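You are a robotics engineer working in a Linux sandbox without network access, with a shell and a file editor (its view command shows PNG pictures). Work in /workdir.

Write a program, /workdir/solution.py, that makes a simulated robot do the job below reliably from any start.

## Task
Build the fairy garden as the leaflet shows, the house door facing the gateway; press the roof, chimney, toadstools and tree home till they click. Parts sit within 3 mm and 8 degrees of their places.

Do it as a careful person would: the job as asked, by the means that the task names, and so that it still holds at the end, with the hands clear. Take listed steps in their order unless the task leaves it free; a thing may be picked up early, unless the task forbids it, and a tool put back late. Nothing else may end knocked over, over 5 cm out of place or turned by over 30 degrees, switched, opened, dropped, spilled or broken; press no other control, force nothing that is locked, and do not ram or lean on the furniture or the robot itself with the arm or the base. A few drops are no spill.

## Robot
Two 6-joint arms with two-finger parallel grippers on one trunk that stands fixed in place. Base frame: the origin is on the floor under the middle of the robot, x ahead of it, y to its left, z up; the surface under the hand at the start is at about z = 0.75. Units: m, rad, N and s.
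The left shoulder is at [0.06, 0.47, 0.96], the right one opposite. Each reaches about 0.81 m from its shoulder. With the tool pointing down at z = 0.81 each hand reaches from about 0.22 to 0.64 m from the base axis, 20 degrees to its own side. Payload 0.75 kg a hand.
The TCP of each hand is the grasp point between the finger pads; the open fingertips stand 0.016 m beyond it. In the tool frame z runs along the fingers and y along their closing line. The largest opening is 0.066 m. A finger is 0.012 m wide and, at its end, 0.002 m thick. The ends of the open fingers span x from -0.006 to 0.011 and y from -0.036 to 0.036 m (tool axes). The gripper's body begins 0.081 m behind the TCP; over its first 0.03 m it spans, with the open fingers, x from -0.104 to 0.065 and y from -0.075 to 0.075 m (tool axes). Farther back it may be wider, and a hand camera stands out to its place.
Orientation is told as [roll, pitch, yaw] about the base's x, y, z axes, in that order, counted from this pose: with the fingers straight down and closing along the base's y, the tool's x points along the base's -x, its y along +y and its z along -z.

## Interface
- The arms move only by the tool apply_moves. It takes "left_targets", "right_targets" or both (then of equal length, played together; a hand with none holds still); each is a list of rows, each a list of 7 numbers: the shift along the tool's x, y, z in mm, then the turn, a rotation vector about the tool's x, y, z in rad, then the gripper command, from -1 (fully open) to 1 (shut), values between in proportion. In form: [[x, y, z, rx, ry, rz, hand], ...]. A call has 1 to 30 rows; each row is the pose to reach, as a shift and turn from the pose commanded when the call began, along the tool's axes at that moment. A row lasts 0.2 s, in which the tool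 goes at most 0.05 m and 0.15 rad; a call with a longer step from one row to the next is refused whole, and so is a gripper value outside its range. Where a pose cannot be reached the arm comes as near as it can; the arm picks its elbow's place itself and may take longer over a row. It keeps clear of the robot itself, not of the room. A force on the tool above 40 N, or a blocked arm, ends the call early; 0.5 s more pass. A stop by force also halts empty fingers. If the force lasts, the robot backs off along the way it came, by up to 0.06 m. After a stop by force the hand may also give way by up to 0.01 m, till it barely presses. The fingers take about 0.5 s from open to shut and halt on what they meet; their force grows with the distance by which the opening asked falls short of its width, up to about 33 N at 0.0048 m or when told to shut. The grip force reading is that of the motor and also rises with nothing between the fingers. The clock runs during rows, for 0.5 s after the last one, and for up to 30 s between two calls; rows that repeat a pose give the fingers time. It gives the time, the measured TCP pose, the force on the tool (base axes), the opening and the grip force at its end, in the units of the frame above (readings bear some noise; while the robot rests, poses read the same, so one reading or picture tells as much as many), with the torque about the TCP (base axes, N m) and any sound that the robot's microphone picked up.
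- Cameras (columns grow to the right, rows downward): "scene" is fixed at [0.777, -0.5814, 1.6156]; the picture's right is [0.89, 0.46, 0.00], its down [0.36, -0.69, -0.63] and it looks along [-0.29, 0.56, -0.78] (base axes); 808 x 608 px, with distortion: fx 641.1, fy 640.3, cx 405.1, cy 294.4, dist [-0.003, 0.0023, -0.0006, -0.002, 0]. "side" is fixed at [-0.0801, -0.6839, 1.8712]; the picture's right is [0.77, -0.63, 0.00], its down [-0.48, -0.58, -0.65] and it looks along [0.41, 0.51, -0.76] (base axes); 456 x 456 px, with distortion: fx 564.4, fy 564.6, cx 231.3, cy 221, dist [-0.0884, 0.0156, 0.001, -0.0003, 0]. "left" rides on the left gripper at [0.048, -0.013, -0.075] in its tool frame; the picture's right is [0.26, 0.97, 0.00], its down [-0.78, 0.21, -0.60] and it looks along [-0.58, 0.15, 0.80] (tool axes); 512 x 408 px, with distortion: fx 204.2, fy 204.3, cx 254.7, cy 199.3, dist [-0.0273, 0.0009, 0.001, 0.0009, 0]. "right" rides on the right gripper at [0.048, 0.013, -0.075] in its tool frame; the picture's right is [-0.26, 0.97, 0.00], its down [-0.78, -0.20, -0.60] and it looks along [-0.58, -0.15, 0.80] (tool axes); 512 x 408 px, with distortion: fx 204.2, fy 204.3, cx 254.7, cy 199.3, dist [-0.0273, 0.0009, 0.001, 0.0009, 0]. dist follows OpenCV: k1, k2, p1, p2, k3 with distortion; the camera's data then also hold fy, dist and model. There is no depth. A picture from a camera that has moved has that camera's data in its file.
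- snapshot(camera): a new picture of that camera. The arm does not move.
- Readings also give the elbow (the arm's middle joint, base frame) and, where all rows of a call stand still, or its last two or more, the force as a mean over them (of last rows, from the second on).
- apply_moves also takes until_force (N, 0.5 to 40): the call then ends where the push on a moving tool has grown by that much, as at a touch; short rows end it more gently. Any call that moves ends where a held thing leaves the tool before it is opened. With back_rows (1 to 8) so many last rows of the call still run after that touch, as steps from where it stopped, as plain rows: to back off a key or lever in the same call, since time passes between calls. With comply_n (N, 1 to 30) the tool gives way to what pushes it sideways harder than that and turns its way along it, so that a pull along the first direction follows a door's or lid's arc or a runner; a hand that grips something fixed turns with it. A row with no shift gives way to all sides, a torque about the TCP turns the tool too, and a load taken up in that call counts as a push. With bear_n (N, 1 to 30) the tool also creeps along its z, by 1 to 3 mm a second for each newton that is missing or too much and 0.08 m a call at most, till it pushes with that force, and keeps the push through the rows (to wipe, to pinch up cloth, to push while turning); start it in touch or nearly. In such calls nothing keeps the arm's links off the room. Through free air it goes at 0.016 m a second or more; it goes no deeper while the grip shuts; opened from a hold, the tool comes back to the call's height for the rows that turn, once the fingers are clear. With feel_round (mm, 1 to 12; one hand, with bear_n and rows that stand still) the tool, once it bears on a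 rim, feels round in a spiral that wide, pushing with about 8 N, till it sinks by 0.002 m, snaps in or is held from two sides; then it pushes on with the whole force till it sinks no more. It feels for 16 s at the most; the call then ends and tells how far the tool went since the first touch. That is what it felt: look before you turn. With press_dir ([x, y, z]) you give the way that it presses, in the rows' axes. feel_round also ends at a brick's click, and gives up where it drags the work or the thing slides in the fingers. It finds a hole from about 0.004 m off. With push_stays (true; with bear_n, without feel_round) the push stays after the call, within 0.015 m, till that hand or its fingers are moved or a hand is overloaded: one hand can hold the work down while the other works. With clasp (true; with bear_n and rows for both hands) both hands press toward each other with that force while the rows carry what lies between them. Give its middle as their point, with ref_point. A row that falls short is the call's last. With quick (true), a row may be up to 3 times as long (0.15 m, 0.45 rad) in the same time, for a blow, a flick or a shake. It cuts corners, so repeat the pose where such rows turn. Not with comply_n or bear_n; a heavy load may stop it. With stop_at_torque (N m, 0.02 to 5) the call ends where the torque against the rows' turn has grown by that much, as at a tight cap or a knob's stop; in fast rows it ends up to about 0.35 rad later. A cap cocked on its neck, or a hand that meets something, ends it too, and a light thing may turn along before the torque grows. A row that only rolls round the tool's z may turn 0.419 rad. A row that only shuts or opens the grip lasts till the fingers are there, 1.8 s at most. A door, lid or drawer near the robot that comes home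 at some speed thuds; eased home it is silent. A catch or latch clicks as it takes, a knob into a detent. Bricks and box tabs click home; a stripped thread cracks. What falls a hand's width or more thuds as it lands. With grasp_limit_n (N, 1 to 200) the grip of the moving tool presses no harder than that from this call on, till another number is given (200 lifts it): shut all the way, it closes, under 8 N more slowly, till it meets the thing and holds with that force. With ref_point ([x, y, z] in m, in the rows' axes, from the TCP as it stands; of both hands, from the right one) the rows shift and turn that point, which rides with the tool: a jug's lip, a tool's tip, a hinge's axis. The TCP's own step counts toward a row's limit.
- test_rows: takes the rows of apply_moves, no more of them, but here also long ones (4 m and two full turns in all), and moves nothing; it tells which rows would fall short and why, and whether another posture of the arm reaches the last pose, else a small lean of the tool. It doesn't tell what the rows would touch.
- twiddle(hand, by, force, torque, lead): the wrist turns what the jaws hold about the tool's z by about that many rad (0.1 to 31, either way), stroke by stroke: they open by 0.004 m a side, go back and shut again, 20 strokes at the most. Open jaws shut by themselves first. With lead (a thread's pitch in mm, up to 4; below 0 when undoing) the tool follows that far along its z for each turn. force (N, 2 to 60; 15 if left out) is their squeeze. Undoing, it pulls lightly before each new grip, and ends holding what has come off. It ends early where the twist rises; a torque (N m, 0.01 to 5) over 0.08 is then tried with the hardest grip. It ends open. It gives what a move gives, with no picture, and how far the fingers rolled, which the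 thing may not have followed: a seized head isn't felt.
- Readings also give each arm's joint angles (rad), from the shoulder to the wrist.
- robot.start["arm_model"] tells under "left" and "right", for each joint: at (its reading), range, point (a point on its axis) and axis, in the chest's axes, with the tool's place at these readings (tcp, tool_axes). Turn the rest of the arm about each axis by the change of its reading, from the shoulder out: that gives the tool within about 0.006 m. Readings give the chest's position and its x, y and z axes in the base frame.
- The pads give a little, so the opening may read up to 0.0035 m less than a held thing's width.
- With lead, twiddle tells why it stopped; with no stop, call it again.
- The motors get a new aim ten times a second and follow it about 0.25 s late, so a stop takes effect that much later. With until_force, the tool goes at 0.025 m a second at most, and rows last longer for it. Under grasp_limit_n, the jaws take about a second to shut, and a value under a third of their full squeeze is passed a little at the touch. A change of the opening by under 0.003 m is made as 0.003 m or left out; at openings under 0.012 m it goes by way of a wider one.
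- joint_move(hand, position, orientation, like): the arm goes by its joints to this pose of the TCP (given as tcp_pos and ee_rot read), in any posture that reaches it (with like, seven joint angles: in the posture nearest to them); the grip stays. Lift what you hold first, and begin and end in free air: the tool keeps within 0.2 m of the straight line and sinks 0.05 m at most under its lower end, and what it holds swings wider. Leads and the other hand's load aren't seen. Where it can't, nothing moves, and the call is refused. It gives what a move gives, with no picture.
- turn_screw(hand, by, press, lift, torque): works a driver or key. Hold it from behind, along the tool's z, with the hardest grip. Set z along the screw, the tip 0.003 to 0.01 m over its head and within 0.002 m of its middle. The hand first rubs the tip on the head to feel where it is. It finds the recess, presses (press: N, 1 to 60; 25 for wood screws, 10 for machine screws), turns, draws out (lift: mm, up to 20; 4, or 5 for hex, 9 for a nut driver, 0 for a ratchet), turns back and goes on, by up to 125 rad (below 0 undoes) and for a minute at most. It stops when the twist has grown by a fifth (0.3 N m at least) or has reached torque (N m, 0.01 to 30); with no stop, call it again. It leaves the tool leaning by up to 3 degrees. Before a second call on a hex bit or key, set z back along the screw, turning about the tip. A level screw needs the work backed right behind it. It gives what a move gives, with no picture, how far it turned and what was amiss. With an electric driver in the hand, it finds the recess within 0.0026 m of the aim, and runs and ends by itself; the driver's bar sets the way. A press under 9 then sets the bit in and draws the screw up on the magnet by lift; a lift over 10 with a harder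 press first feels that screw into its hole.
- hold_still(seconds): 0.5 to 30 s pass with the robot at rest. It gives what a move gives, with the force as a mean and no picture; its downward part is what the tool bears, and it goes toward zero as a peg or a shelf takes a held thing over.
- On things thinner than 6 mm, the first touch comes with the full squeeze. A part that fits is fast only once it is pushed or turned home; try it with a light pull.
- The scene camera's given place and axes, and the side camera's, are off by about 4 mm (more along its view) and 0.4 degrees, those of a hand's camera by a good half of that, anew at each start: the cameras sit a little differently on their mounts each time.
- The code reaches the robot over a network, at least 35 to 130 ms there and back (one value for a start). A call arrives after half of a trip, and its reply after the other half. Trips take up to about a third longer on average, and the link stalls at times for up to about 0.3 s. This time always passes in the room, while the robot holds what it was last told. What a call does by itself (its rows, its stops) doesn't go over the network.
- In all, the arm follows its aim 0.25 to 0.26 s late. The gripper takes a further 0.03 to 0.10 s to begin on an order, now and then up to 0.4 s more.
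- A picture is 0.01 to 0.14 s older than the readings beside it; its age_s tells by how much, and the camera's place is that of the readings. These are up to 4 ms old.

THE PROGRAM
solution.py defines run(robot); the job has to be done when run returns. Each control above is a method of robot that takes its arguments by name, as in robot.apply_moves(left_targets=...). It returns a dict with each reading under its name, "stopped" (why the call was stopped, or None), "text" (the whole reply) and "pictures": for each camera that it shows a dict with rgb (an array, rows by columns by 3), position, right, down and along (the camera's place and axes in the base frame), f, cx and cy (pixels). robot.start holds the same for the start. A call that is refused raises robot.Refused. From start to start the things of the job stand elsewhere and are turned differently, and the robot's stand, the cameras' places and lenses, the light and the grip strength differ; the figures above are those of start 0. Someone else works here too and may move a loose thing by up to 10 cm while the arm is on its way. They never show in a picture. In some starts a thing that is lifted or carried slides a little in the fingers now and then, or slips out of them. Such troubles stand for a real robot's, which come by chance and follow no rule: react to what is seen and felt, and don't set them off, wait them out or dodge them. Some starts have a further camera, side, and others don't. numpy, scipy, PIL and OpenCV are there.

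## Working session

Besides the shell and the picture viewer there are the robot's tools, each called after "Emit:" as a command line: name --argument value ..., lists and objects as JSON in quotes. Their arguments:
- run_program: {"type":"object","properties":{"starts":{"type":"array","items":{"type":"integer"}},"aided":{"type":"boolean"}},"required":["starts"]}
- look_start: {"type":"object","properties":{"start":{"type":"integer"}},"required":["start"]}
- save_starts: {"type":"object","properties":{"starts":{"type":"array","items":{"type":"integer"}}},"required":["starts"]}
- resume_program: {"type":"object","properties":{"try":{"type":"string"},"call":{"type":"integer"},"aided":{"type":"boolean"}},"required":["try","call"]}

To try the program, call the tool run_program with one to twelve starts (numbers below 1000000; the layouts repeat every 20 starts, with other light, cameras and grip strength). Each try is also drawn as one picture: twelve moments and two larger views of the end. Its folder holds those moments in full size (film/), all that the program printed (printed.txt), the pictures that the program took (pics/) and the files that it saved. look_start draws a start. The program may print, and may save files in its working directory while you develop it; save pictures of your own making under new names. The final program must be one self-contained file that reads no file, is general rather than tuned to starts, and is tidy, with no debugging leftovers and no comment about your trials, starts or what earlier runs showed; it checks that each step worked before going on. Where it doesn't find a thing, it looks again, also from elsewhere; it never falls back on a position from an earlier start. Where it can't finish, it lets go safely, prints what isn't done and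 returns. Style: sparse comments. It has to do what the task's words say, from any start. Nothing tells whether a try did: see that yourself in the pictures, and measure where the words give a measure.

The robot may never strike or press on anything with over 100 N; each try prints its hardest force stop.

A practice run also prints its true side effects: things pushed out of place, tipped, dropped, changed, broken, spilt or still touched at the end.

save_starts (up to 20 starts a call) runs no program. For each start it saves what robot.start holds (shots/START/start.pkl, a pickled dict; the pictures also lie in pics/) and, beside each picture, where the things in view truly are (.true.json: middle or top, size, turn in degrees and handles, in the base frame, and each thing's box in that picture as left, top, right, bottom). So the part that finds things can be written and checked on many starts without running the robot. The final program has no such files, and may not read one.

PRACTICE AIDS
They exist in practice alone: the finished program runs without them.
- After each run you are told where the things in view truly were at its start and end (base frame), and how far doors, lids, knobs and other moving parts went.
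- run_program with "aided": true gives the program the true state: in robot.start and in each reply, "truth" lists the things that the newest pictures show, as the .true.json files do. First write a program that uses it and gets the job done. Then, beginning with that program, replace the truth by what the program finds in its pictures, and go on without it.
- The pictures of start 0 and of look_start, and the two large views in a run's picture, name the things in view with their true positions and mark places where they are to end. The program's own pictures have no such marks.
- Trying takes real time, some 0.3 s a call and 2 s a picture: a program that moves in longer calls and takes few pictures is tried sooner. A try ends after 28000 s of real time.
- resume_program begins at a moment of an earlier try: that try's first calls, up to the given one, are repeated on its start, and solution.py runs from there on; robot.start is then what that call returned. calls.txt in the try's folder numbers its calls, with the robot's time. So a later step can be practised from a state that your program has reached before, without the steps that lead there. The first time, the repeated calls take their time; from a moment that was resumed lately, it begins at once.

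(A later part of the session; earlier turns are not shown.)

```bash
cd /workdir; cat src/h_job.py src/i_scout.py
```

```text
# ---------------------------------------------------------------- both arms among the things

class Thing:
    """Its seat is its pose on its base: another thing, an arm, or None for the room."""

    def __init__(self, name, shape, kind=None):
        self.name, self.shape, self.kind = name, shape, kind
        self.base, self.seat, self.gripped, self.clicked = None, None, None, False

    @property
    def pose(self):
        return self.base.pose @ self.seat if self.base else self.seat

    @property
    def root(self):
        return self.base.root if isinstance(self.base, Thing) else self

    def doubt(self, shift, turning, axes=np.eye(3)):
        """Its twists if it may be so many mm and degrees off."""
        return spread(np.multiply(shift, MM), np.radians(turning), self.pose[:3, :3] @ self.shape.middle, axes)

    def settle(self, pose, base=None):
        self.base, self.seat = base, inverse(base.pose) @ pose if base else pose

    @property
    def middle(self):
        return place(self.pose, self.shape.middle)[0]

    @property
    def corners(self):
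        return place(self.pose, self.shape.corners)


def sloping(elevation, azimuth=None):
    """Rates lines of sight by how far they are from this slope and bearing."""
    def dislike(rays):
        aside = 0 if azimuth is None else wrap(heading(rays) - azimuth)
        return 4 * (np.arcsin(-rays[:, 2]) - elevation) ** 2 + 2 * aside ** 2
    return dislike


def crosswise(bearing):
    """Prefers low lines of sight square to the bearing."""
    return lambda rays: sloping(0.55)(rays) + 4 * np.cos(heading(rays) - bearing) ** 2


class Hands:
    def __init__(self, robot):
        self.robot = robot
        self.arms = {hand: Arm(robot, hand) for hand in HANDS}
        self.things = []

    def other(self, arm):
        return self.arms[HANDS[arm.hand == "left"]]

    def known(self, *without):
        return [thing for thing in self.things if thing.seat is not None and thing not in without]

    def others(self, *without):
        return [(thing.shape, thing.pose) for thing in self.known(*without)]

    def room(self, *without, reserved=()):
        return Room([*reserved, *(place(thing.pose, solid) for thing in self.known(*without)
                                  if not isinstance(thing.base, Arm) for solid in thing.shape.solids)])

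    def load(self, arm):
        return np.vstack([np.zeros((0, 3))] + [place(thing.seat, thing.shape.corners[::2])
                                               for thing in self.things if thing.base is arm])

    def neighbour(self, arm):
        other = self.other(arm)
        return cKDTree(bulk(other.hand, other.joints, other.width, self.load(other)))

    def travel(self, arm, goal, most=np.inf):
        """Goes to these joint angles, unless the way there is riskier than most."""
        if not np.all(np.isfinite(goal)):
            raise Mishap("out of reach")
        if norm(goal - arm.joints) > 0.06:
            risk, path = route(arm, goal, self.room(), self.neighbour(arm), self.load(arm))
            log("  risk", arm.hand, risk, len(path), risk > most) if risk > 1 else None  # dev
            if risk > most:
                return False
            arm.bias = np.zeros(6)
            arm.follow(path)
        return True

    def park(self, arm):
        self.travel(arm, PARKED[arm.hand])

    def look(self, arm):
        picture = self.robot.snapshot(camera=arm.hand)["pictures"][arm.hand]
        readings = solve(arm.hand, camera_pose(picture) @ inverse(arm.mount))
        view = View(picture, arm.camera(readings), arm.screens()[:2] + self.other(arm).screens())
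        view.arm, view.readings = arm, readings
        looked(view)  # dev
        return view

    @staticmethod
    def renew(view):
        """Brings the camera's pose in line with what is now known of its arm."""
        view.move(view.arm.camera(view.readings), riding=2)

    def vantage(self, arm, points, distance, dislike, without=()):
        """Moves the hand's camera to where it sees the points well; dislike rates the lines of sight."""
        azimuth, tilt, lean, away = np.array(list(product(np.arange(24) * np.pi / 12, np.arange(-0.5, 1.1, 0.2),
                                                          (0.15, 0.3, 0.45, 0.7), distance * np.array([1, 1.2, 1.5, 2])))).T
        tools = pointing(np.zeros(3), azimuth, tilt)
        rays = np.einsum("nij,nj->ni", tools[:, :3, :3], np.c_[-np.sin(lean), 0 * lean, np.cos(lean)])
        eyes = points.mean(0) - rays * away[:, None]
        q = solve(arm.hand, shifted(tools, eyes - tools[:, :3, :3] @ arm.mount[:3, 3]))
        cost = (strain(q) + 3 * np.log(away / distance) + dislike(rays) + 2 * np.abs(lean - 0.33)
                + 0.15 * np.nan_to_num(norm(q - arm.joints)))
        order = np.argsort(cost)[:min(600, np.isfinite(cost).sum())]
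        cloud = bulk(arm.hand, q[order], OPEN, every=5)
        clear = ((self.room().sunk(cloud)[..., 2].max(1) < -20)
                 & np.isinf(self.neighbour(arm).query(cloud, distance_upper_bound=0.04)[0].min(1)))
        screens, order = self.others(*without) + self.other(arm).screens(), order[clear][:80]
        cost = cost[order] + [8 * screened(eyes[k], points, screens).mean() for k in order]
        for _ in range(4):
            if np.isfinite(cost).any():
                goal = q[order[cost.argmin()]]
                if not len(self.load(arm)):
                    arm.open(OPEN)
                if self.travel(arm, goal, 30):
                    return True
                cost[norm(q[order] - goal) < 0.6] = np.inf
        return False

    def refit(self, thing, views, shift, turning, axes=np.eye(3), pose=None):
        """Fits a thing that may be so many mm and degrees off."""
        pose = thing.pose if pose is None else pose
        basis = spread(np.multiply(shift, MM), np.radians(turning), pose[:3, :3] @ thing.shape.middle, axes)
        fit = seek(thing.shape, pose, basis, views, self.others(thing))
        fitted(thing, views, pose, fit)  # dev
        return fit


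# ---------------------------------------------------------------- knowing where things are

# the left hand's round over the table, which the right hand mirrors: x, y, z, azimuth, tilt
ROUND = np.array([(0.38, 0.36, 0.92, -1.2, -0.4), (0.38, 0.12, 0.92, -0.8, -0.4), (0.38, 0.2, 0.98, 0, -0.4),
                  (0.5, 0.2, 0.92, 0.8, -0.4), (0.5, 0.36, 0.92, 0.4, -0.4), (0.56, 0.44, 0.92, 0.4, -0.2),
                  (0.62, 0.2, 0.92, 0, 0.4), (0.62, 0.2, 0.92, -0.8, 0.4)])
PLAINEST_FIRST = ["roof", "red cap", "square stone", "three-sided stone", "flower pot", "tree", "house", "round stone",
                  "block", "orange cap", "chimney", "tall stalk", "short stalk"]
SURE, LIKELY = 0.85, 0.6
ARM_DOUBT = 1.8 * MM, 0.005


def grounded(shape, pose):
    return shifted(pose, (TABLE - place(pose, shape.corners)[:, 2].min()) * Z)


def door_votes(view, pose, others):
    """How well each of the house's turns puts the door and windows on the dark patches of its wall."""
    degrees, votes = np.arange(0, 360, 10), np.zeros(36)
    aside = np.abs(180 - (degrees + 180) % 360)
    door, window = np.interp(aside, (15, 24), (1, 0)), np.interp(np.abs(aside - 62.5), (9, 18), (1, 0))
    for height, pattern in ((19, door), (24, door), (34, door + window)):
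        points, normals = house_wall(degrees, np.full(36, height))
        points, normals = place(pose, points * MM), normals @ pose[:3, :3].T
        pixels = view.project(points)
        shown = ((np.sum(unit(view.eye - points) * normals, 1) > 0.25) & view.inside(pixels)
                 & ~screened(view.eye, points, view.screens + others))
        if shown.sum() > 5:
            red = view.read(view.image, pixels)[:, 0] + 5
            dark = np.clip(np.log(np.percentile(red[shown], 75) / red) / 0.5, 0, 1)
            votes += [np.roll(pattern, k) @ (shown * (2 * dark - 1)) for k in range(36)]
    return votes


class Scout(Hands):
    def __init__(self, robot):
        super().__init__(robot)
        shapes = {"saucer": SAUCER, "rack": RACK, "leaflet": LEAFLET}
        kinds = {"block": BLOCK, **{name: kind for name, kind, *_ in STEPS}}
        self.named = {name: Thing(name, shape) for name, shape in shapes.items()}
        self.named.update({name: Thing(name, kind.shape, kind) for name, kind in kinds.items()})
        self.things = list(self.named.values())
        self.saucer, self.rack = self.named["saucer"], self.named["rack"]
        self.sightings, self.marks, self.astray = [], [], False

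    def learn(self, view, fit, moved=False):
        """Calibrates the arms by one more sighting of the saucer."""
        if fit is None or fit.score < 0.6 or fit.count < 50:
            return False
        if moved:
            self.marks.append(frame(about(Z, heading(fit.pose[:3, 0])), np.r_[fit.pose[:2, 3], TABLE]))
        self.sightings.append((view.arm.hand, view.readings, len(self.marks) - 1, inverse(fit.pose) @ view.pose,
                               sighting_weight(view, fit)))
        self.marks = calibrate(self.arms, self.sightings, self.marks)
        self.saucer.settle(self.marks[-1])
        return True

    def fit_saucer(self, view, shift, turning):
        pose = self.saucer.pose
        fit = seek(SAUCER, pose, camera_spread(view, pose, shift, turning), [view], self.others(self.saucer))
        fitted(self.saucer, [view], pose, fit)  # dev
        return fit

    def sweep(self, arm):
        side, views = 1 if arm.hand == "left" else -1, []
        arm.open(OPEN)
        arm.bias = np.zeros(6)
        for x, y, z, azimuth, tilt in ROUND * (1, side, 1, side, 1):
            arm.swing(pointing([x, y, z], azimuth, tilt))
            views.append(self.look(arm))
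        arm.swing(forward(arm.hand, PARKED[arm.hand]))
        return views

    def survey(self):
        """Both hands look over the whole table; calibrates them and finds everything that lies loose."""
        views, moved = [], True
        for arm in self.arms.values():
            self.park(arm)
        for arm in self.arms.values():
            own = self.sweep(arm)
            fit, first = find_saucer(Survey(own, height=LAWN * MM))
            if self.learn(first, fit, moved):
                moved = False
                for view in sorted(own, key=lambda view: norm(view.eye - self.saucer.middle)):
                    self.renew(view)
                    if view is not first:
                        self.learn(view, self.fit_saucer(view, 0.004, 0.025))
            views += own
        if moved:
            raise Mishap("the saucer isn't to be seen")
        for view in views:
            self.renew(view)
        if self.rack.seat is None:
            self.find_fixtures(Survey(views, self.others(), 0.015))
        loose = [self.named[name] for name in PLAINEST_FIRST if self.named[name].base is None]
        for thing in loose:
            thing.settle(None)
        survey = Survey(views, self.others())
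        for thing in loose:
            for rating, pose in survey.find(thing.kind, self.others())[:1]:
                log("found", thing.name, rating, pose[:3, 3] / MM, np.degrees(np.arccos(pose[2, 2])))  # dev
                if rating > LIKELY:
                    thing.settle(grounded(thing.shape, pose))
        block, roof = self.named["block"], self.named["roof"]
        if block.seat is None and roof.seat is not None and roof.base is None:
            block.settle(frame(pos=np.r_[roof.middle[:2], TABLE]))

    def find_fixtures(self, survey):
        rack, leaflet = find_rack(survey, self.others()), find_leaflet(survey, self.others())
        if not rack or not leaflet:
            raise Mishap("the rack or the leaflet isn't to be seen")
        log("rack", rack.score, "leaflet", leaflet.score)  # dev
        self.rack.settle(grounded(RACK, rack.pose))
        self.named["leaflet"].settle(leaflet.pose)
        for name, spot in RACKED.items():
            self.named[name].settle(self.rack.pose @ spot, self.rack)
        for shape in survey.clutter(self.others()):
            self.things.append(Thing("clutter", shape))
            self.things[-1].settle(frame(pos=TABLE * Z))

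    def circle_saucer(self):
        """Both hands look at the saucer from several sides, which finds it anew and calibrates them there."""
        moved = True
        for arm in self.arms.values():
            self.park(self.other(arm))
            arm.bias = np.zeros(6)
            for aside, elevation, distance in ((0, 1.2, 0.28), (1.1, 0.9, 0.2), (0.5, 0.6, 0.2), (-0.5, 0.7, 0.18), (-1.1, 1.0, 0.22)):
                dislike = sloping(elevation, heading(self.saucer.middle - SHOULDER[arm.hand]) + aside)
                if self.vantage(arm, place(self.saucer.pose, lathe((80, LAWN), sides=6) * MM), distance, dislike, [self.saucer]):
                    view = self.look(arm)
                    fit = find_saucer(Survey([view], height=LAWN * MM))[0] if moved else self.fit_saucer(view, 0.004, 0.02)
                    moved = not self.learn(view, fit, moved) and moved
        if moved:
            raise Mishap("the saucer isn't where it was")

    def locate(self, *arms):
        """A picture by each arm, whose place is corrected by the saucer in it; the saucer may have crept, too."""
        for arm in arms:
            arm.bias = np.zeros(6)
        views, found = [self.look(arm) for arm in arms], {}
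        for view in views:
            fit = self.fit_saucer(view, 0.002, 0.008)
            if fit.score < 0.6:
                fit = max(fit, self.fit_saucer(view, 0.005, 0.02), key=lambda fit: fit.score - 0.02 * fit.surprise)
            if fit.score > 0.45 and fit.count > 20:
                found[view] = fit.pose
        if not found:
            self.astray = True
            raise Mishap("the saucer isn't where it was")
        crept = np.mean([gap(self.saucer.pose, pose) for pose in found.values()], 0)
        self.saucer.settle(twisted(self.saucer.pose, crept * (0.2, 0.2, 0, 0, 0, 0.2)))
        for view, pose in found.items():
            view.arm.correct(self.saucer.pose @ inverse(pose))
            self.renew(view)
        return views

    def triangulate(self, views, doubts):
        """Fits the garden, the doubted things and the arms to the views at once; gives each thing's pose and score."""
        garden = [thing for thing in self.known() if thing.root is self.saucer]
        doubts = {**{thing: thing.doubt(0.5, 0.7) * (thing is not self.saucer) for thing in garden}, **doubts}
        owners, terms, scores = [view.arm for view in views] + list(doubts), [], dict.fromkeys(doubts, 0)
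        for view, (thing, doubt) in product(views, doubts.items()):
            pose, others, blocks = thing.pose, self.others(thing), {thing: doubt}
            if len(view.outline(thing.shape, pose, others, thing.shape.detail)[0]) < 15:
                continue
            for arm, sign in ((view.arm, -1), (thing.base, 1)):
                if isinstance(arm, Arm):
                    blocks[arm] = blocks.get(arm, 0) + sign * spread(*ARM_DOUBT, (arm.pose - pose)[:3, 3])
            basis = np.hstack([blocks.get(owner, np.zeros((6, 6))) for owner in owners])
            fit = seek(thing.shape, pose, basis, [view], others)
            fitted(thing, [view], pose, fit)  # dev
            scores[thing] = max(scores[thing], fit.score * min(1, fit.count / 30))
            if fit.score > 0.5:
                terms.append((basis, gap(pose, fit.pose), firmness(thing.shape, fit, view.eye)))
        x = fuse(*map(np.array, zip(*terms))) if terms else np.zeros(6 * len(owners))
        x = dict(zip(owners, x.reshape(-1, 6)))
        for view in views:
            view.arm.correct(twisted(view.arm.pose, spread(*ARM_DOUBT) @ x[view.arm]) @ inverse(view.arm.pose))
            self.renew(view)
        return {thing: (twisted(thing.pose, doubt @ x[thing]), scores[thing]) for thing, doubt in doubts.items()}

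    def freedom(self, thing):
        """By how many degrees a loose thing's tilt and heading may be off."""
        if thing.kind in (ROOF, TREE):
            return 5, 5, 5 * (thing.kind is TREE)
        return 0.5, 0.5, 5 if thing.kind is None or thing.kind.period(thing.pose) else 0

    def study(self, arm, part):
        """Looks at a loose part from above, and brings it and its neighbours up to date."""
        self.park(self.other(arm))
        for distance, elevation in ((0.14, 1.2), (0.22, 1.3), (0.17, 0.8), (0.14, 1.2)):
            if not self.vantage(arm, part.corners[::3], distance, sloping(elevation), [part]):
                continue
            view, expected = self.look(arm), part.middle
            self.refresh_around(part, view)
            others = self.others(part)
            found = [(rating - 0.25 * (norm(place(pose, part.shape.middle)[0] - expected) > 0.025), pose)
                     for rating, pose in Survey([view], others).find(part.kind, others, 3)]
            log("study", part.name, *(f"{r:.2f}/{norm(place(p, part.shape.middle)[0] - expected) / MM:.0f}" for r, p in found[:5]))  # dev
            rating, pose = max(found, key=lambda option: option[0], default=(0, None))
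            if rating > SURE:
                part.settle(pose)
                if norm(part.middle - expected) < 0.025:
                    return self.examine(arm, part, view)
        part.settle(None)
        raise Mishap(f"the {part.name} isn't where it was")

    def refresh_around(self, part, view):
        for thing in self.known(part):
            near = norm((thing.middle - part.middle)[:2]) < thing.shape.radius + 0.08
            if near and thing.base is None and (thing.kind or thing is self.rack):
                fit = self.refit(thing, [view], (5, 5, 1.5), (0.5, 0.5, self.freedom(thing)[2] if thing.kind else 1))
                if fit.score > 0.55 and fit.count > 30:
                    thing.settle(grounded(thing.shape, fit.pose))

    def examine(self, arm, part, view):
        """Fits a part closely, and tells a stalk's ends and the house's sides apart."""
        options = [part.pose]
        if part.kind in (TALL_STALK, SHORT_STALK):
            body = place(part.pose, part.shape.pieces[1]).mean(0)
            options.append(frame(about(Z, np.pi), body) @ shifted(part.pose, -body))
        fits = [self.refit(part, [view], (2, 2, 2), self.freedom(part), pose=pose) for pose in options]
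        log("  examine", *(fit.score for fit in fits))  # dev
        part.settle(max(fits, key=lambda fit: fit.score).pose)
        if part.kind is HOUSE:
            self.find_door(arm, part, view)
        lift = part.corners[:, 2].min() - TABLE
        part.settle(shifted(part.pose, -lift * (part.middle - view.eye) / (part.middle - view.eye)[2]))

    def find_door(self, arm, house, view):
        votes, first = 0, heading(house.middle - view.eye)
        for aside in (0, 1.5, -1.5, 3):
            if self.vantage(arm, house.corners[::3], 0.15, sloping(0.75, first + aside), [house]):
                view = self.look(arm)
                spot = self.refit(house, [view], (4, 4, 3), (0.5, 0.5, 0)).pose
                votes = votes + door_votes(view, spot, self.others(house))
                rivals = np.roll(votes, -votes.argmax())[3:-2]
                log("door", votes.argmax() * 10, votes.max(), rivals.max())  # dev
                if votes.max() > rivals.max() + 2:
                    turned = spot @ frame(about(Z, np.radians(10 * votes.argmax())))
                    return house.settle(self.refit(house, [view], (1, 1, 1), (0.3, 0.3, 6), pose=turned).pose)
        raise Mishap("the door isn't to be seen")
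```

```bash
cd /workdir; cat src/d_kit.py src/g_find.py
```

```text
# ---------------------------------------------------------------- the gripper (mm, tool axes)

TIP, PAD, OPEN = 15 * MM, 2.5 * MM, 66 * MM
# sections of a finger, with y counted from its pad
FINGER_CUTS = [((-3, 8.5), (0.3, 2), 15), ((-9.5, 13), (1.8, 14.5), -10), ((-21, 26), (3.6, 26), -48), ((-22, 26), (4, 29), -72)]
BODY_BOXES = [((-30, 28), (-75, 75), (-102, -72)), ((28, 63), (-24, 24), (-100, -72)), ((-116, -60), (-25, 25), (-137, -93)),
              ((-60, -30), (-20, 20), (-135, -108)), ((-32, 32), (-32, 32), (-215, -100))]
FINGER = Shape([np.vstack([box(xs, ys, [z]) for xs, ys, z in FINGER_CUTS])], plain=False, extra=[np.zeros((0, 17))])
BODY = Shape([box(*sides) for sides in BODY_BOXES])


def gripper_points():
    """Points over the gripper, the body's with some slack, and which way each moves as the fingers open."""
    finger = np.vstack([slab(*FINGER_CUTS[k:k + 2], step) for k, step in enumerate((7, 14, 22))])
    roomy = [np.add(sides, (-3, 3)) for sides in BODY_BOXES]
    body = np.vstack([slab((xs, ys, zs[0]), (xs, ys, zs[1]), 22) for xs, ys, zs in roomy])
    sides = np.repeat([0.5, -0.5, 0], [len(finger), len(finger), len(body)])
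    return np.vstack([finger, finger * (1, -1, 1), body]) * MM, np.outer(sides, Y)


SKIN, SKIN_SIDE = gripper_points()


def skin(opening):
    return SKIN + SKIN_SIDE * np.asarray(opening)[..., None, None]


# ---------------------------------------------------------------- the kit (mm; the saucer's frame is on the table)

LAWN, CHAMFER = 30, 1.5
PEG_HOLES = {"tall stalk": (42, 70), "short stalk": (82, 32), "tree": (-86, 12)}
SOCKETS = {"house": polygon(32.6, 32, (-25, 58)), "round stone": polygon(12.6, 20, (-25, 2)),
           "square stone": polygon(16.45, 4, (-22, -34), np.pi / 4), "flower pot": polygon(11.75, 20, (45, -27)),
           "three-sided stone": polygon(17.7, 3, (0, -66), np.pi / 2)}
FENCE_PLACES = [frame(about(Z, a + np.pi / 2), about(Z, a) @ X * 101 * MM) for a in np.radians([-48, -13, -138])]
GATE_PLACE = frame(pos=(2 * MM, -97 * MM, 0))


def hole_marks(centre, radius, top):
    return np.vstack([marks(polygon(radius, 12, centre), top - CHAMFER, DARK, -1, 1),
                      marks(polygon(radius + CHAMFER, 12, centre), top, DARK, 1, -1)])


def saucer_shape():
    posts = [place(pose, np.outer((-half, half), X * MM))[:, :2] / MM
             for pose, half in [*product(FENCE_PLACES, [18]), (GATE_PLACE, 25)]]
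    rim = [box((120, 126), (-17, 17), [35]) @ rot for rot in about(Z, np.arange(24) * np.pi / 12)]
    return Shape([lathe((104, 0), (126, 24), (126, LAWN - 2))], plain=False, solids=[lathe((125, LAWN)), *rim], extra=[
        *(hole_marks(centre, 3.8, LAWN) for centre in PEG_HOLES.values()),
        *(hole_marks(centre, 2.85, LAWN) for centre in np.vstack(posts)),
        *(marks(outline, LAWN - CHAMFER, DARK, -1, -0.3) for outline in SOCKETS.values()),
        marks(polygon(120, 96), LAWN, GREEN, -1, 0), marks(polygon(119.6, 96), 34.4, GREEN, 1, 0)])


def house_wall(degrees, z):
    """Points on the house's wall, counted round from the door, and the wall's normals."""
    out = about(Z, np.radians(degrees)) @ -Y
    return out * np.interp(z, (14.7, 52), (27.8, 19.8))[:, None] + np.outer(z, Z), out + 0.2 * Z


def house_shape():
    door = np.array([(-19, 15), (19, 15), (19, 37), (16, 40), (8, 41), (-8, 41), (-16, 40), (-19, 37)])
    windows = [polygon(1, 10) * (13.5, 5.5) + (side * 62.5, 34) for side in (-1, 1)]
    return Shape([lathe((32, 0), (32, 11.5), (31, 14.6), sides=32), lathe((27.8, 14.6), (19.8, 52), (18.8, 54), sides=32)],
                 [marks(polygon(3.55, 14), 54, DARK), painted(*house_wall(*door.T))[1:],
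                  *(painted(*house_wall(*window.T)) for window in windows)])


def peg(radius, length, centre=(0, 0)):
    return lathe((radius - 0.9, 0), (radius, 1.3), (radius, length), sides=12, centre=centre)


def stalk_shape(top):
    return Shape([peg(3.4, 8.5), lathe((7.4, 8.5), (7.4, top)), lathe((2.4, top), (2.4, top + 4.5), (1.6, top + 5.7), sides=12)])


def fence_shape():
    pickets = [np.vstack([box((x - 3.9, x + 3.9), (-2.25, 2.25), (7.5, 32.5)), box([x], (-2.25, 2.25), [36.3])])
               for x in (-20.4, -6.8, 6.8, 20.4)]
    return Shape([*pickets, *(box((-24.8, 24.8), (-2.9, 2.9), zs) for zs in ((7.5, 12), (25.5, 27.5))),
                  peg(2.4, 7.5, (-18, 0)), peg(2.4, 7.5, (18, 0))])


def gateway_shape():
    return Shape([box((-33.7, 33.7), (-3.9, 3.9), (58.8, 72)), peg(2.4, 8.3, (-25, 0)), peg(2.4, 8.3, (25, 0)),
                  *(box((x - 3.9, x + 3.9), (-3.5, 3.5), (8.3, 58.8)) for x in (-25, 25))])


def pinch(height, width, bites, yaw=0.0, side=0.0, tilts=range(-125, 126, 5)):
    """Grasps that close level across an upright part: tool pose, width, bite."""
    centre = frame(about(Z, np.radians(yaw)), np.array([0, side, height]) * MM)
    return [(centre @ pointing(np.zeros(3), 0, np.radians(tilt)) @ frame(pos=(-PAD, 0, bite * MM - TIP)), width * MM, bite)
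            for tilt, bite in product(tilts, bites)]


def lengthwise(length, bite):
    return [(frame(about(X, side * np.pi / 2), Z * length * MM / 2) @ tool, width, bite - 20)
            for side in (-1, 1) for tool, width, _ in pinch(0, length, [bite], tilts=[0])]


def resting(shape, tilt, spin=0):
    rot = about(X, np.radians(tilt)) @ about(Z, np.radians(spin))
    corners = shape.corners @ rot.T
    return frame(rot, -np.r_[(rot @ shape.middle)[:2], corners[:, 2].min()])


# colours as seen beside the table: log brightness, log red to green, log blue to green
GREY, BLUE, ROSE, CREAM, WHITE = (0.01, -0.1, 0.18), (-0.01, -0.3, 0.36), (0.1, 0.14, 0.21), (0.2, -0.06, 0.06), (0.03, -0.14, 0.24)
RED, ORANGE, BRICK, BROWN, WOOD = (-0.5, 0.73, 0.08), (-0.15, 0.2, -0.33), (-0.35, 0.39, -0.42), (-0.7, 0.25, -0.15), (-0.15, 0.17, -0.3)
GLOSSY_WOOD, BEIGE, GRASS = (0, 0.11, -0.16), (-0.2, 0.02, -0.18), (-0.4, -0.4, -0.39)
PINK, TEAL, YELLOW, LEAF = (-0.3, 0.4, 0.5), (-0.9, -0.6, 0.3), (-0.3, 0.1, -0.8), (-0.9, -0.25, -0.3)


class Kind:
    """A sort of part. Its grasps repeat turns times round its axis; if even, those turns leave it the same."""

    def __init__(self, shape, colours, rests, grasps=(), turns=24, even=True):
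        self.shape, self.colours, self.even = shape, np.array(colours), even
        self.rests = [resting(shape, *np.atleast_1d(rest)) for rest in rests]
        self.turns = frame(about(Z, np.arange(turns) * 2 * np.pi / turns))
        self.round, self.offered = even and turns > 4, grasps
        self.steady = rests[0] == 0 and np.ptp(shape.corners[shape.corners[:, 2] == 0, 0]) > 0.015

    def period(self, pose):
        """The turn about the vertical after which the part looks the same; 0 if it always does."""
        if abs(pose[2, 2]) < 0.99 or not self.even:
            return 2 * np.pi
        return 0 if self.round else 2 * np.pi / len(self.turns)

    @cached_property
    def grasps(self):
        """Tool poses (turn, variant), widths, and costs; none that would press another spot of the part."""
        def fits(tool, width, _):
            points = place(tool, skin(width + 4 * MM))
            return np.all(self.shape.depth(points[norm(points - self.shape.middle) < self.shape.radius]) < 0)

        tools, widths, bites = map(np.array, zip(*(grasp for grasp in self.offered if fits(*grasp))))
        return self.turns[:, None] @ tools, widths, 0.08 * (bites.max() - bites)


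def stone(outline, colour, spin, grasps, turns):
    shape = Shape([np.vstack([level(outline, 0), level(outline, 16), level(outline * 0.92, 17)])])
    return Kind(shape, [colour], [0, (90, spin)], grasps, turns)


def rack_shape(*standing):
    holes = [marks(polygon(radius, 12, (x, -45)), 20, DARK) for x, radius in ((-95, 2.9), (-45, 3.8), (5, 3.8), (75, 3.8))]
    return Shape([box((-115, 115), (-85, 85), (0, 20)), *standing], holes)


SAUCER = saucer_shape()
ROUND_STONE = stone(polygon(12, 24), GREY, 0, pinch(13, 24, (2, 4)), 24)
SQUARE_STONE = stone(polygon(15.5, 4, phase=np.pi / 4), BLUE, 0, pinch(13, 22, (2, 4)), 4)
THREE_STONE = stone(polygon(16.4, 3, phase=np.pi / 2), ROSE, 0,
                    pinch(13, 24.6, (2, 4), 0, 4.1) + pinch(13, 24.6, (2, 4), 180, 4.1), 3)
HOUSE = Kind(house_shape(), [CREAM, WHITE, TEAL, BEIGE], [0], pinch(40, 46, (6,)), 36, even=False)
ROOF = Kind(Shape([peg(3.4, 7), lathe((28.7, 7), (29, 15.6), (8, 36.7), sides=28)], [marks(polygon(3, 12), 36.7, DARK)]),
            [RED], [0, 15], pinch(11.5, 58, (4, 6)))
CHIMNEY = Kind(Shape([peg(2.4, 7.8), lathe((5.9, 7.8), (5.9, 21.7)), lathe((7.4, 21.7), (7.4, 26.7))]),
               [BRICK], [84, 180], pinch(24, 14.8, (3, 5)) + lengthwise(26.7, 4))
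TALL_STALK, SHORT_STALK = (
    Kind(stalk_shape(top), [CREAM], [90], pinch(top - 8, 14.8, (3, 5)) + pinch(top * 0.6, 14.8, (3, 5)) + lengthwise(top + 5.7, 4.5))
    for top in (48.8, 30.8))
RED_CAP = Kind(Shape([lathe((19.8, 0), (20, 7), (17, 13.2), (10.7, 17.6), (3, 20), sides=24)]),
               [RED], [0, 180], pinch(4, 40, (2, 3)))
ORANGE_CAP = Kind(Shape([lathe((14.8, 0), (14.8, 6.8), (12.3, 11), (8.1, 14.8), (2.3, 16.2))]),
                  [ORANGE], [0, 180], pinch(4, 29.6, (2, 3)))
POT = Kind(Shape([lathe((9.2, 0), (14.5, 20.8)), lathe((16, 20.8), (15.6, 27.2))]),
           [TEAL, YELLOW, LEAF], [0, 72], pinch(24, 32, (5, 8)))
TREE = Kind(Shape([peg(3.4, 8.5), lathe((6.4, 8.5), (5.7, 57)),
                   lathe(*((18.8 * np.sin(a), 73.2 - 18.2 * np.cos(a)) for a in np.linspace(0.3, np.pi - 0.3, 7)), sides=14)]),
            [PINK, BROWN], [80, 94], [grasp for height in (24, 32, 40) for grasp in pinch(height, 12, (4, 6))])
FENCE = Kind(fence_shape(), [WHITE], [90], pinch(27, 5.6, (5, 8)), 2)
GATEWAY = Kind(gateway_shape(), [BROWN], [90, -90], pinch(65, 7.8, (5, 8)), 2, even=False)
BLOCK = Kind(Shape([box((-20, 20), (-20, 20), (0, 16))], [marks(polygon(3.8, 12), 16, DARK)]), [WOOD], [0], turns=4)
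LEAFLET = Shape([np.vstack([box((0, 135), (-210, 210), [0]), box([135], (-210, 210), [265])])],
                solids=[box((x, 200), (-215, 215), [2 * x + 40]) for x in range(-5, 135, 15)])
# where the fences and the gateway stand in the rack
RACKED = {name: frame(about(Z, -np.pi / 2), np.array([x, 40, 12]) * MM)
          for name, x in (("fence 1", -85), ("fence 2", -40), ("fence 3", 5), ("gateway", 50))}
RACK = rack_shape()
FULL_RACK = rack_shape(*(place(spot, piece) / MM for name, spot in RACKED.items()
                         for piece in (GATEWAY if name == "gateway" else FENCE).shape.pieces))


def seat(x, y, z, yaw=0.0):
    return frame(about(Z, yaw), np.array([x, y, z]) * MM)


def socket(name, yaw=0.0):
    return seat(*SOCKETS[name].mean(0), LAWN - 9, yaw)


# the leaflet's steps: name, kind, what it sits on, its place there, how deep it goes in (mm), whether it clicks
STEPS = [("round stone", ROUND_STONE, "saucer", socket("round stone"), 9, False),
         ("square stone", SQUARE_STONE, "saucer", socket("square stone"), 9, False),
         ("three-sided stone", THREE_STONE, "saucer", socket("three-sided stone"), 9, False),
         ("house", HOUSE, "saucer", socket("house", np.radians(4)), 9, False),
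         ("roof", ROOF, "house", seat(0, 0, 47), 7, True),
         ("chimney", CHIMNEY, "roof", seat(0, 0, 29), 7.8, True),
         ("tall stalk", TALL_STALK, "saucer", seat(*PEG_HOLES["tall stalk"], LAWN - 8.5), 8.5, True),
         ("short stalk", SHORT_STALK, "saucer", seat(*PEG_HOLES["short stalk"], LAWN - 8.5), 8.5, True),
         ("red cap", RED_CAP, "tall stalk", seat(0, 0, 48.8), 5.7, True),
         ("orange cap", ORANGE_CAP, "short stalk", seat(0, 0, 30.8), 5.7, True),
         ("flower pot", POT, "saucer", socket("flower pot"), 9, False),
         ("tree", TREE, "saucer", seat(*PEG_HOLES["tree"], LAWN - 8.5), 8.5, True),
         *((f"fence {k + 1}", FENCE, "saucer", spot @ seat(0, 0, LAWN - 7.5), 7.5, False) for k, spot in enumerate(FENCE_PLACES)),
         ("gateway", GATEWAY, "saucer", GATE_PLACE @ seat(0, 0, LAWN - 8.3), 8.3, False)]


# ---------------------------------------------------------------- finding things

CELL = 0.0025
FLOOR = box(np.arange(0.2, 0.86, CELL), np.arange(-0.62, 0.6, CELL), [TABLE]).reshape(264, -1, 3)
CHROMA = np.array([[1 / 3, 1 / 3, 1 / 3], [1, -1, 0], [0, -1, 1]], np.float32)


def shifts(reach, step):
    span = np.arange(-reach, reach + step / 2, step)
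    return box(span, span, [0])


def yawed(spot, rest, step, full=2 * np.pi):
    return frame(about(Z, np.arange(0, full - 1e-6, step)), spot) @ rest


def tinted(view, others):
    """Each pixel's colour relative to the bare table round it, and where the table isn't hidden by anything known."""
    logs = np.log(cv2.GaussianBlur(view.image, (0, 0), 0.7) + 6) @ CHROMA.T
    coarse = logs[2::4, 2::4]
    ground = view.ground(np.argwhere(np.ones(coarse.shape[:2]))[:, ::-1] * 4 + 1.5, TABLE)
    hidden = [screened(view.eye, ground, screens).reshape(coarse.shape[:2]) for screens in (view.screens, others)]
    clear = (np.all((ground >= FLOOR[0, 0] - 0.01) & (ground <= FLOOR[-1, -1] + 0.01), 1).reshape(coarse.shape[:2])
             & (cv2.dilate(hidden[0].astype(np.uint8), np.ones((5, 5))) == 0) & ~hidden[1])
    table = np.median(coarse[clear], 0) if clear.any() else coarse.mean((0, 1))
    for sigma in (20, 12, 7):
        weight = (clear * np.exp(-0.5 * norm((coarse - table) / (0.04 * sigma, 0.07, 0.1)) ** 2))[..., None]
        sums = cv2.GaussianBlur(np.dstack([coarse * weight, weight]).astype(np.float32), (0, 0), sigma)
        table = (sums[..., :3] + 0.01 * table) / (sums[..., 3:] + 0.01)
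    table, clear = (cv2.resize(a.astype(np.float32), None, fx=4, fy=4) for a in (table, clear))
    return logs[:len(table), :table.shape[1]] - table[:len(logs), :logs.shape[1]], clear > 0.5


def likeness(tints, colours):
    """How surely each tint is one of the colours, rather than the table in light or shade."""
    def near(colour, scatter):
        return np.exp(-0.5 * np.sum(((tints - np.float32(colour)) / np.float32(scatter)) ** 2, -1))

    own = sum(near(colour, np.array([0.4, 0.07, 0.09]) + 0.2 * norm(np.array(colour[1:]))) for colour in colours)
    return own / (own + 0.15 + 12 * near((0, 0, 0), (0.1, 0.03, 0.04)) + 3 * near((-0.4, 0.03, -0.05), (0.3, 0.05, 0.07)))


def disc(radius):
    kernel = cv2.getStructuringElement(cv2.MORPH_ELLIPSE, (2 * round(radius / CELL) + 1,) * 2)
    return kernel / kernel.sum()


def peaks(score, count, apart):
    score, found = score.copy(), []
    while len(found) < count and score.max() > 0.06:
        found.append(np.unravel_index(score.argmax(), score.shape))
        score[norm(FLOOR - FLOOR[found[-1]]) < apart] = 0
    return found


def sharpness(view, points):
    """About how many pixels a millimetre of the table spans there."""
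    sight = view.eye - points
    return sight[..., 2] / norm(sight) ** 2 * view.focal[0] * MM


def unglared(view, pixels):
    return np.interp(view.read(cv2.blur(view.image[..., 1], (15, 15)), pixels), (225, 252), (1, 0.45))


def scan(shape, poses, views, others, moves, paints=None):
    """Each pose's best shift by the edges, and by the paint that lies inside the outline but not outside; best first."""
    found = []
    for pose in poses:
        score = np.zeros(len(moves))
        for k, view in enumerate(views):
            pixels, normals, flow, _, outer = view.outline(shape, pose, others, 130)
            pixels = pixels + np.moveaxis(flow[..., :3] @ moves.T, 2, 0)
            score += view.match(pixels, normals) / len(views)
            for depth in (-3.5, -1.5, 1.5, 3.5) if paints else ():
                seen = view.read(paints[k], pixels[:, outer] + depth * normals[outer])
                score -= np.sign(depth) * seen.sum(1) / max(outer.sum(), 15) / (4 * len(views))
        found.append((score.max(), shifted(pose, moves[score.argmax()])))
    return sorted(found, key=lambda option: -option[0])


class Survey:
    """Some views, and a chart of the table's colours put together from them."""

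    def __init__(self, views, others=(), height=0.01):
        self.views, self.tints, total, weights = views, {}, 0, 1e-4
        for view in views:
            self.tints[view], clear = tinted(view, others)
            pixels = view.project(FLOOR + height * Z)
            weight = (sharpness(view, FLOOR) * unglared(view, pixels)) ** 4 * view.inside(pixels) * view.read(clear, pixels)
            total, weights = total + view.read(self.tints[view], pixels) * weight[..., None], weights + weight
        self.chart = (total / weights[..., None]).astype(np.float32)

    def best(self, spot, radius, others, count=1):
        """The views that show the spot best."""
        points = spot + lathe((radius, 0.005), (radius / 2, 0.02), sides=8)

        def worth(view):
            pixels = view.project(points)
            shown = (view.inside(pixels) & ~screened(view.eye, points, view.screens)) * (1 - 0.5 * screened(view.eye, points, others))
            return shown.mean() ** 3 * sharpness(view, spot) * unglared(view, pixels).mean()

        return sorted(self.views, key=worth, reverse=True)[:count]

    def evidence(self, colours, others):
        evidence = likeness(self.chart, colours)
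        for shape, pose in others:
            hull = cv2.convexHull(np.int32((place(pose, shape.corners) - FLOOR[0, 0])[:, 1::-1] / CELL + 0.5).copy())
            cv2.fillConvexPoly(evidence, hull, 0)
            cv2.polylines(evidence, [hull], True, 0, 2)
        return evidence

    def rectangles(self, colours, size, others, count, askew=np.pi / 2):
        """Poses of the rectangles of this size that the colours fill best."""
        evidence, yaws, scores = np.minimum(self.evidence(colours, others), 0.3), np.arange(-askew, askew, 0.05), []
        cells = shifts(CELL * 98, CELL).reshape(197, 197, 3)
        for rot in about(Z, yaws):
            beyond = (np.abs(cells @ rot)[..., :2] - np.array(size) / 2).max(-1)
            inner, ring = beyond < 0, np.abs(beyond - 0.022) < 0.01
            scores.append(cv2.filter2D(evidence, -1, inner / inner.sum() - ring / ring.sum()))
        return [frame(about(Z, yaws[np.argmax(scores, 0)[cell]]), FLOOR[cell]) for cell in peaks(np.max(scores, 0), count, 0.05)]

    def clutter(self, others):
        """Boxes round the large things that aren't part of the kit."""
        mask = np.uint8(self.evidence([WOOD, GLOSSY_WOOD, BROWN, GREY, PINK], others) > 0.5)
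        for operation, radius in ((cv2.MORPH_CLOSE, 0.012), (cv2.MORPH_OPEN, 0.042), (cv2.MORPH_DILATE, 0.006)):
            mask = cv2.morphologyEx(mask, operation, np.uint8(disc(radius) > 0))
        outlines = (cv2.boxPoints(cv2.minAreaRect(contour))[:, ::-1] * CELL + FLOOR[0, 0, :2]
                    for contour in cv2.findContours(mask, cv2.RETR_EXTERNAL, cv2.CHAIN_APPROX_NONE)[0])
        return [Shape([np.vstack([level(outline / MM, 0), level(outline / MM, 110)])]) for outline in outlines]

    def rate(self, kind, pose, view, others):
        """The pose fitted to one view, and how well it explains it; what is hidden there counts for little."""
        shape = kind.shape
        basis = spread((0.002, 0.002, 0.001), (0.02, 0.02, 0.1 if kind.period(pose) else 0), shape.middle @ pose[:3, :3].T)
        fit = track(shape, pose, basis, [view], others)
        score = scan(shape, [fit.pose], [view], others, shifts(0.001, 0.001), [likeness(self.tints[view], kind.colours)])[0][0]
        shown = min(1, fit.count / max(1, len(shape.outline(place(inverse(pose), view.eye)[0], 2 / view.focal[0], shape.detail)[0])))
        return fit.pose, shown * (score + fit.score) + (1 - shown) * 0.5

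    def find(self, kind, others, count=5):
        """Poses in which a part of this kind may be resting, with a rating of each; best first."""
        shape, found = kind.shape, []
        thick = np.sort(np.ptp(shape.corners, axis=0))[1] / 2
        evidence = cv2.filter2D(self.evidence(kind.colours, others), -1, disc(thick)) * (FLOOR[..., 1] > -0.52)
        for cell in peaks(evidence, count, max(0.025, 1.2 * thick)):
            views, step = self.best(FLOOR[cell], shape.radius, others, 2), min(0.26, 0.006 / shape.radius)
            paints, moves = [likeness(self.tints[views[0]], kind.colours)], shifts(min(shape.radius * 0.7, 0.03), 0.002)
            scans = [scan(shape, yawed(FLOOR[cell], rest, step, kind.period(rest) or step), views[:1], others, moves, paints)
                     for rest in kind.rests]
            for _, pose in scans[0][:3] + [options[0] for options in scans[1:]]:
                pose, rating = self.rate(kind, pose, views[0], others)
                for view in views[1:]:
                    again = scan(shape, [pose], [view], others, shifts(0.008, 0.002))[0][1]
                    rating = 0.65 * rating + 0.35 * self.rate(kind, again, view, others)[1]
                sunk = max((other.depth(place(inverse(spot) @ pose, shape.corners)).max() for other, spot in others), default=0)
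                upset = abs(pose[2, 2] - kind.rests[0][2, 2]) > 0.5
                found.append((rating - np.clip(sunk / MM - 5, 0, 10) / 10 - 0.2 * upset, pose))
        return sorted(found, key=lambda option: -option[0])


def find_saucer(survey, others=()):
    """Fits the saucer to the round patch of green: the fit, and the view in which it was made."""
    for cell in peaks(cv2.filter2D(likeness(survey.chart, [GRASS]), -1, disc(0.12)) * (FLOOR[..., 0] < 0.72), 1, 0):
        view, = survey.best(FLOOR[cell], 0.1, others)
        found = scan(SAUCER, yawed(FLOOR[cell], np.eye(4), 0.07), [view], others, shifts(0.024, 0.003))
        basis = spread((0.004, 0.004, 0.006), (0.04, 0.04, 0.03), LAWN * MM * Z)
        return max((seek(SAUCER, pose, basis, [view], others) for _, pose in found[:5]), key=lambda fit: fit.score), view
    return None, None


def find_rack(survey, others):
    fits = []
    for pose in survey.rectangles([WOOD, GLOSSY_WOOD, BROWN], (0.23, 0.17), others, 4):
        views = survey.best(pose[:3, 3], 0.1, others, 2)
        poses = pose @ frame(about(Z, np.add.outer((0, np.pi), np.arange(-0.06, 0.07, 0.03)).ravel()))
        pose = scan(FULL_RACK, poses, views, others, shifts(0.014, 0.002))[0][1]
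        fits.append(seek(FULL_RACK, pose, spread((0.002, 0.002, 0.001), (0, 0, 0.02)), views, others))
    return max(fits, key=lambda fit: fit.score, default=None)


def find_leaflet(survey, others):
    """Fits the leaflet to the strip of paper along its foot."""
    fits = []
    for pose in survey.rectangles([GREY, CREAM], (0.02, 0.42), others, 4, 0.6):
        views = survey.best(pose[:3, 3] + 0.1 * (X + Z), 0.12, others, 3)
        poses = pose @ frame(about(Z, np.arange(-0.04, 0.05, 0.02)), -0.015 * X)
        pose = scan(LEAFLET, poses, views, others, shifts(0.03, 0.003) * (0.4, 1, 1))[0][1]
        fits.append(seek(LEAFLET, pose, spread((0.002, 0.003, 0), (0, 0, 0.01)), views, others))
    return max(fits, key=lambda fit: fit.score, default=None)
```

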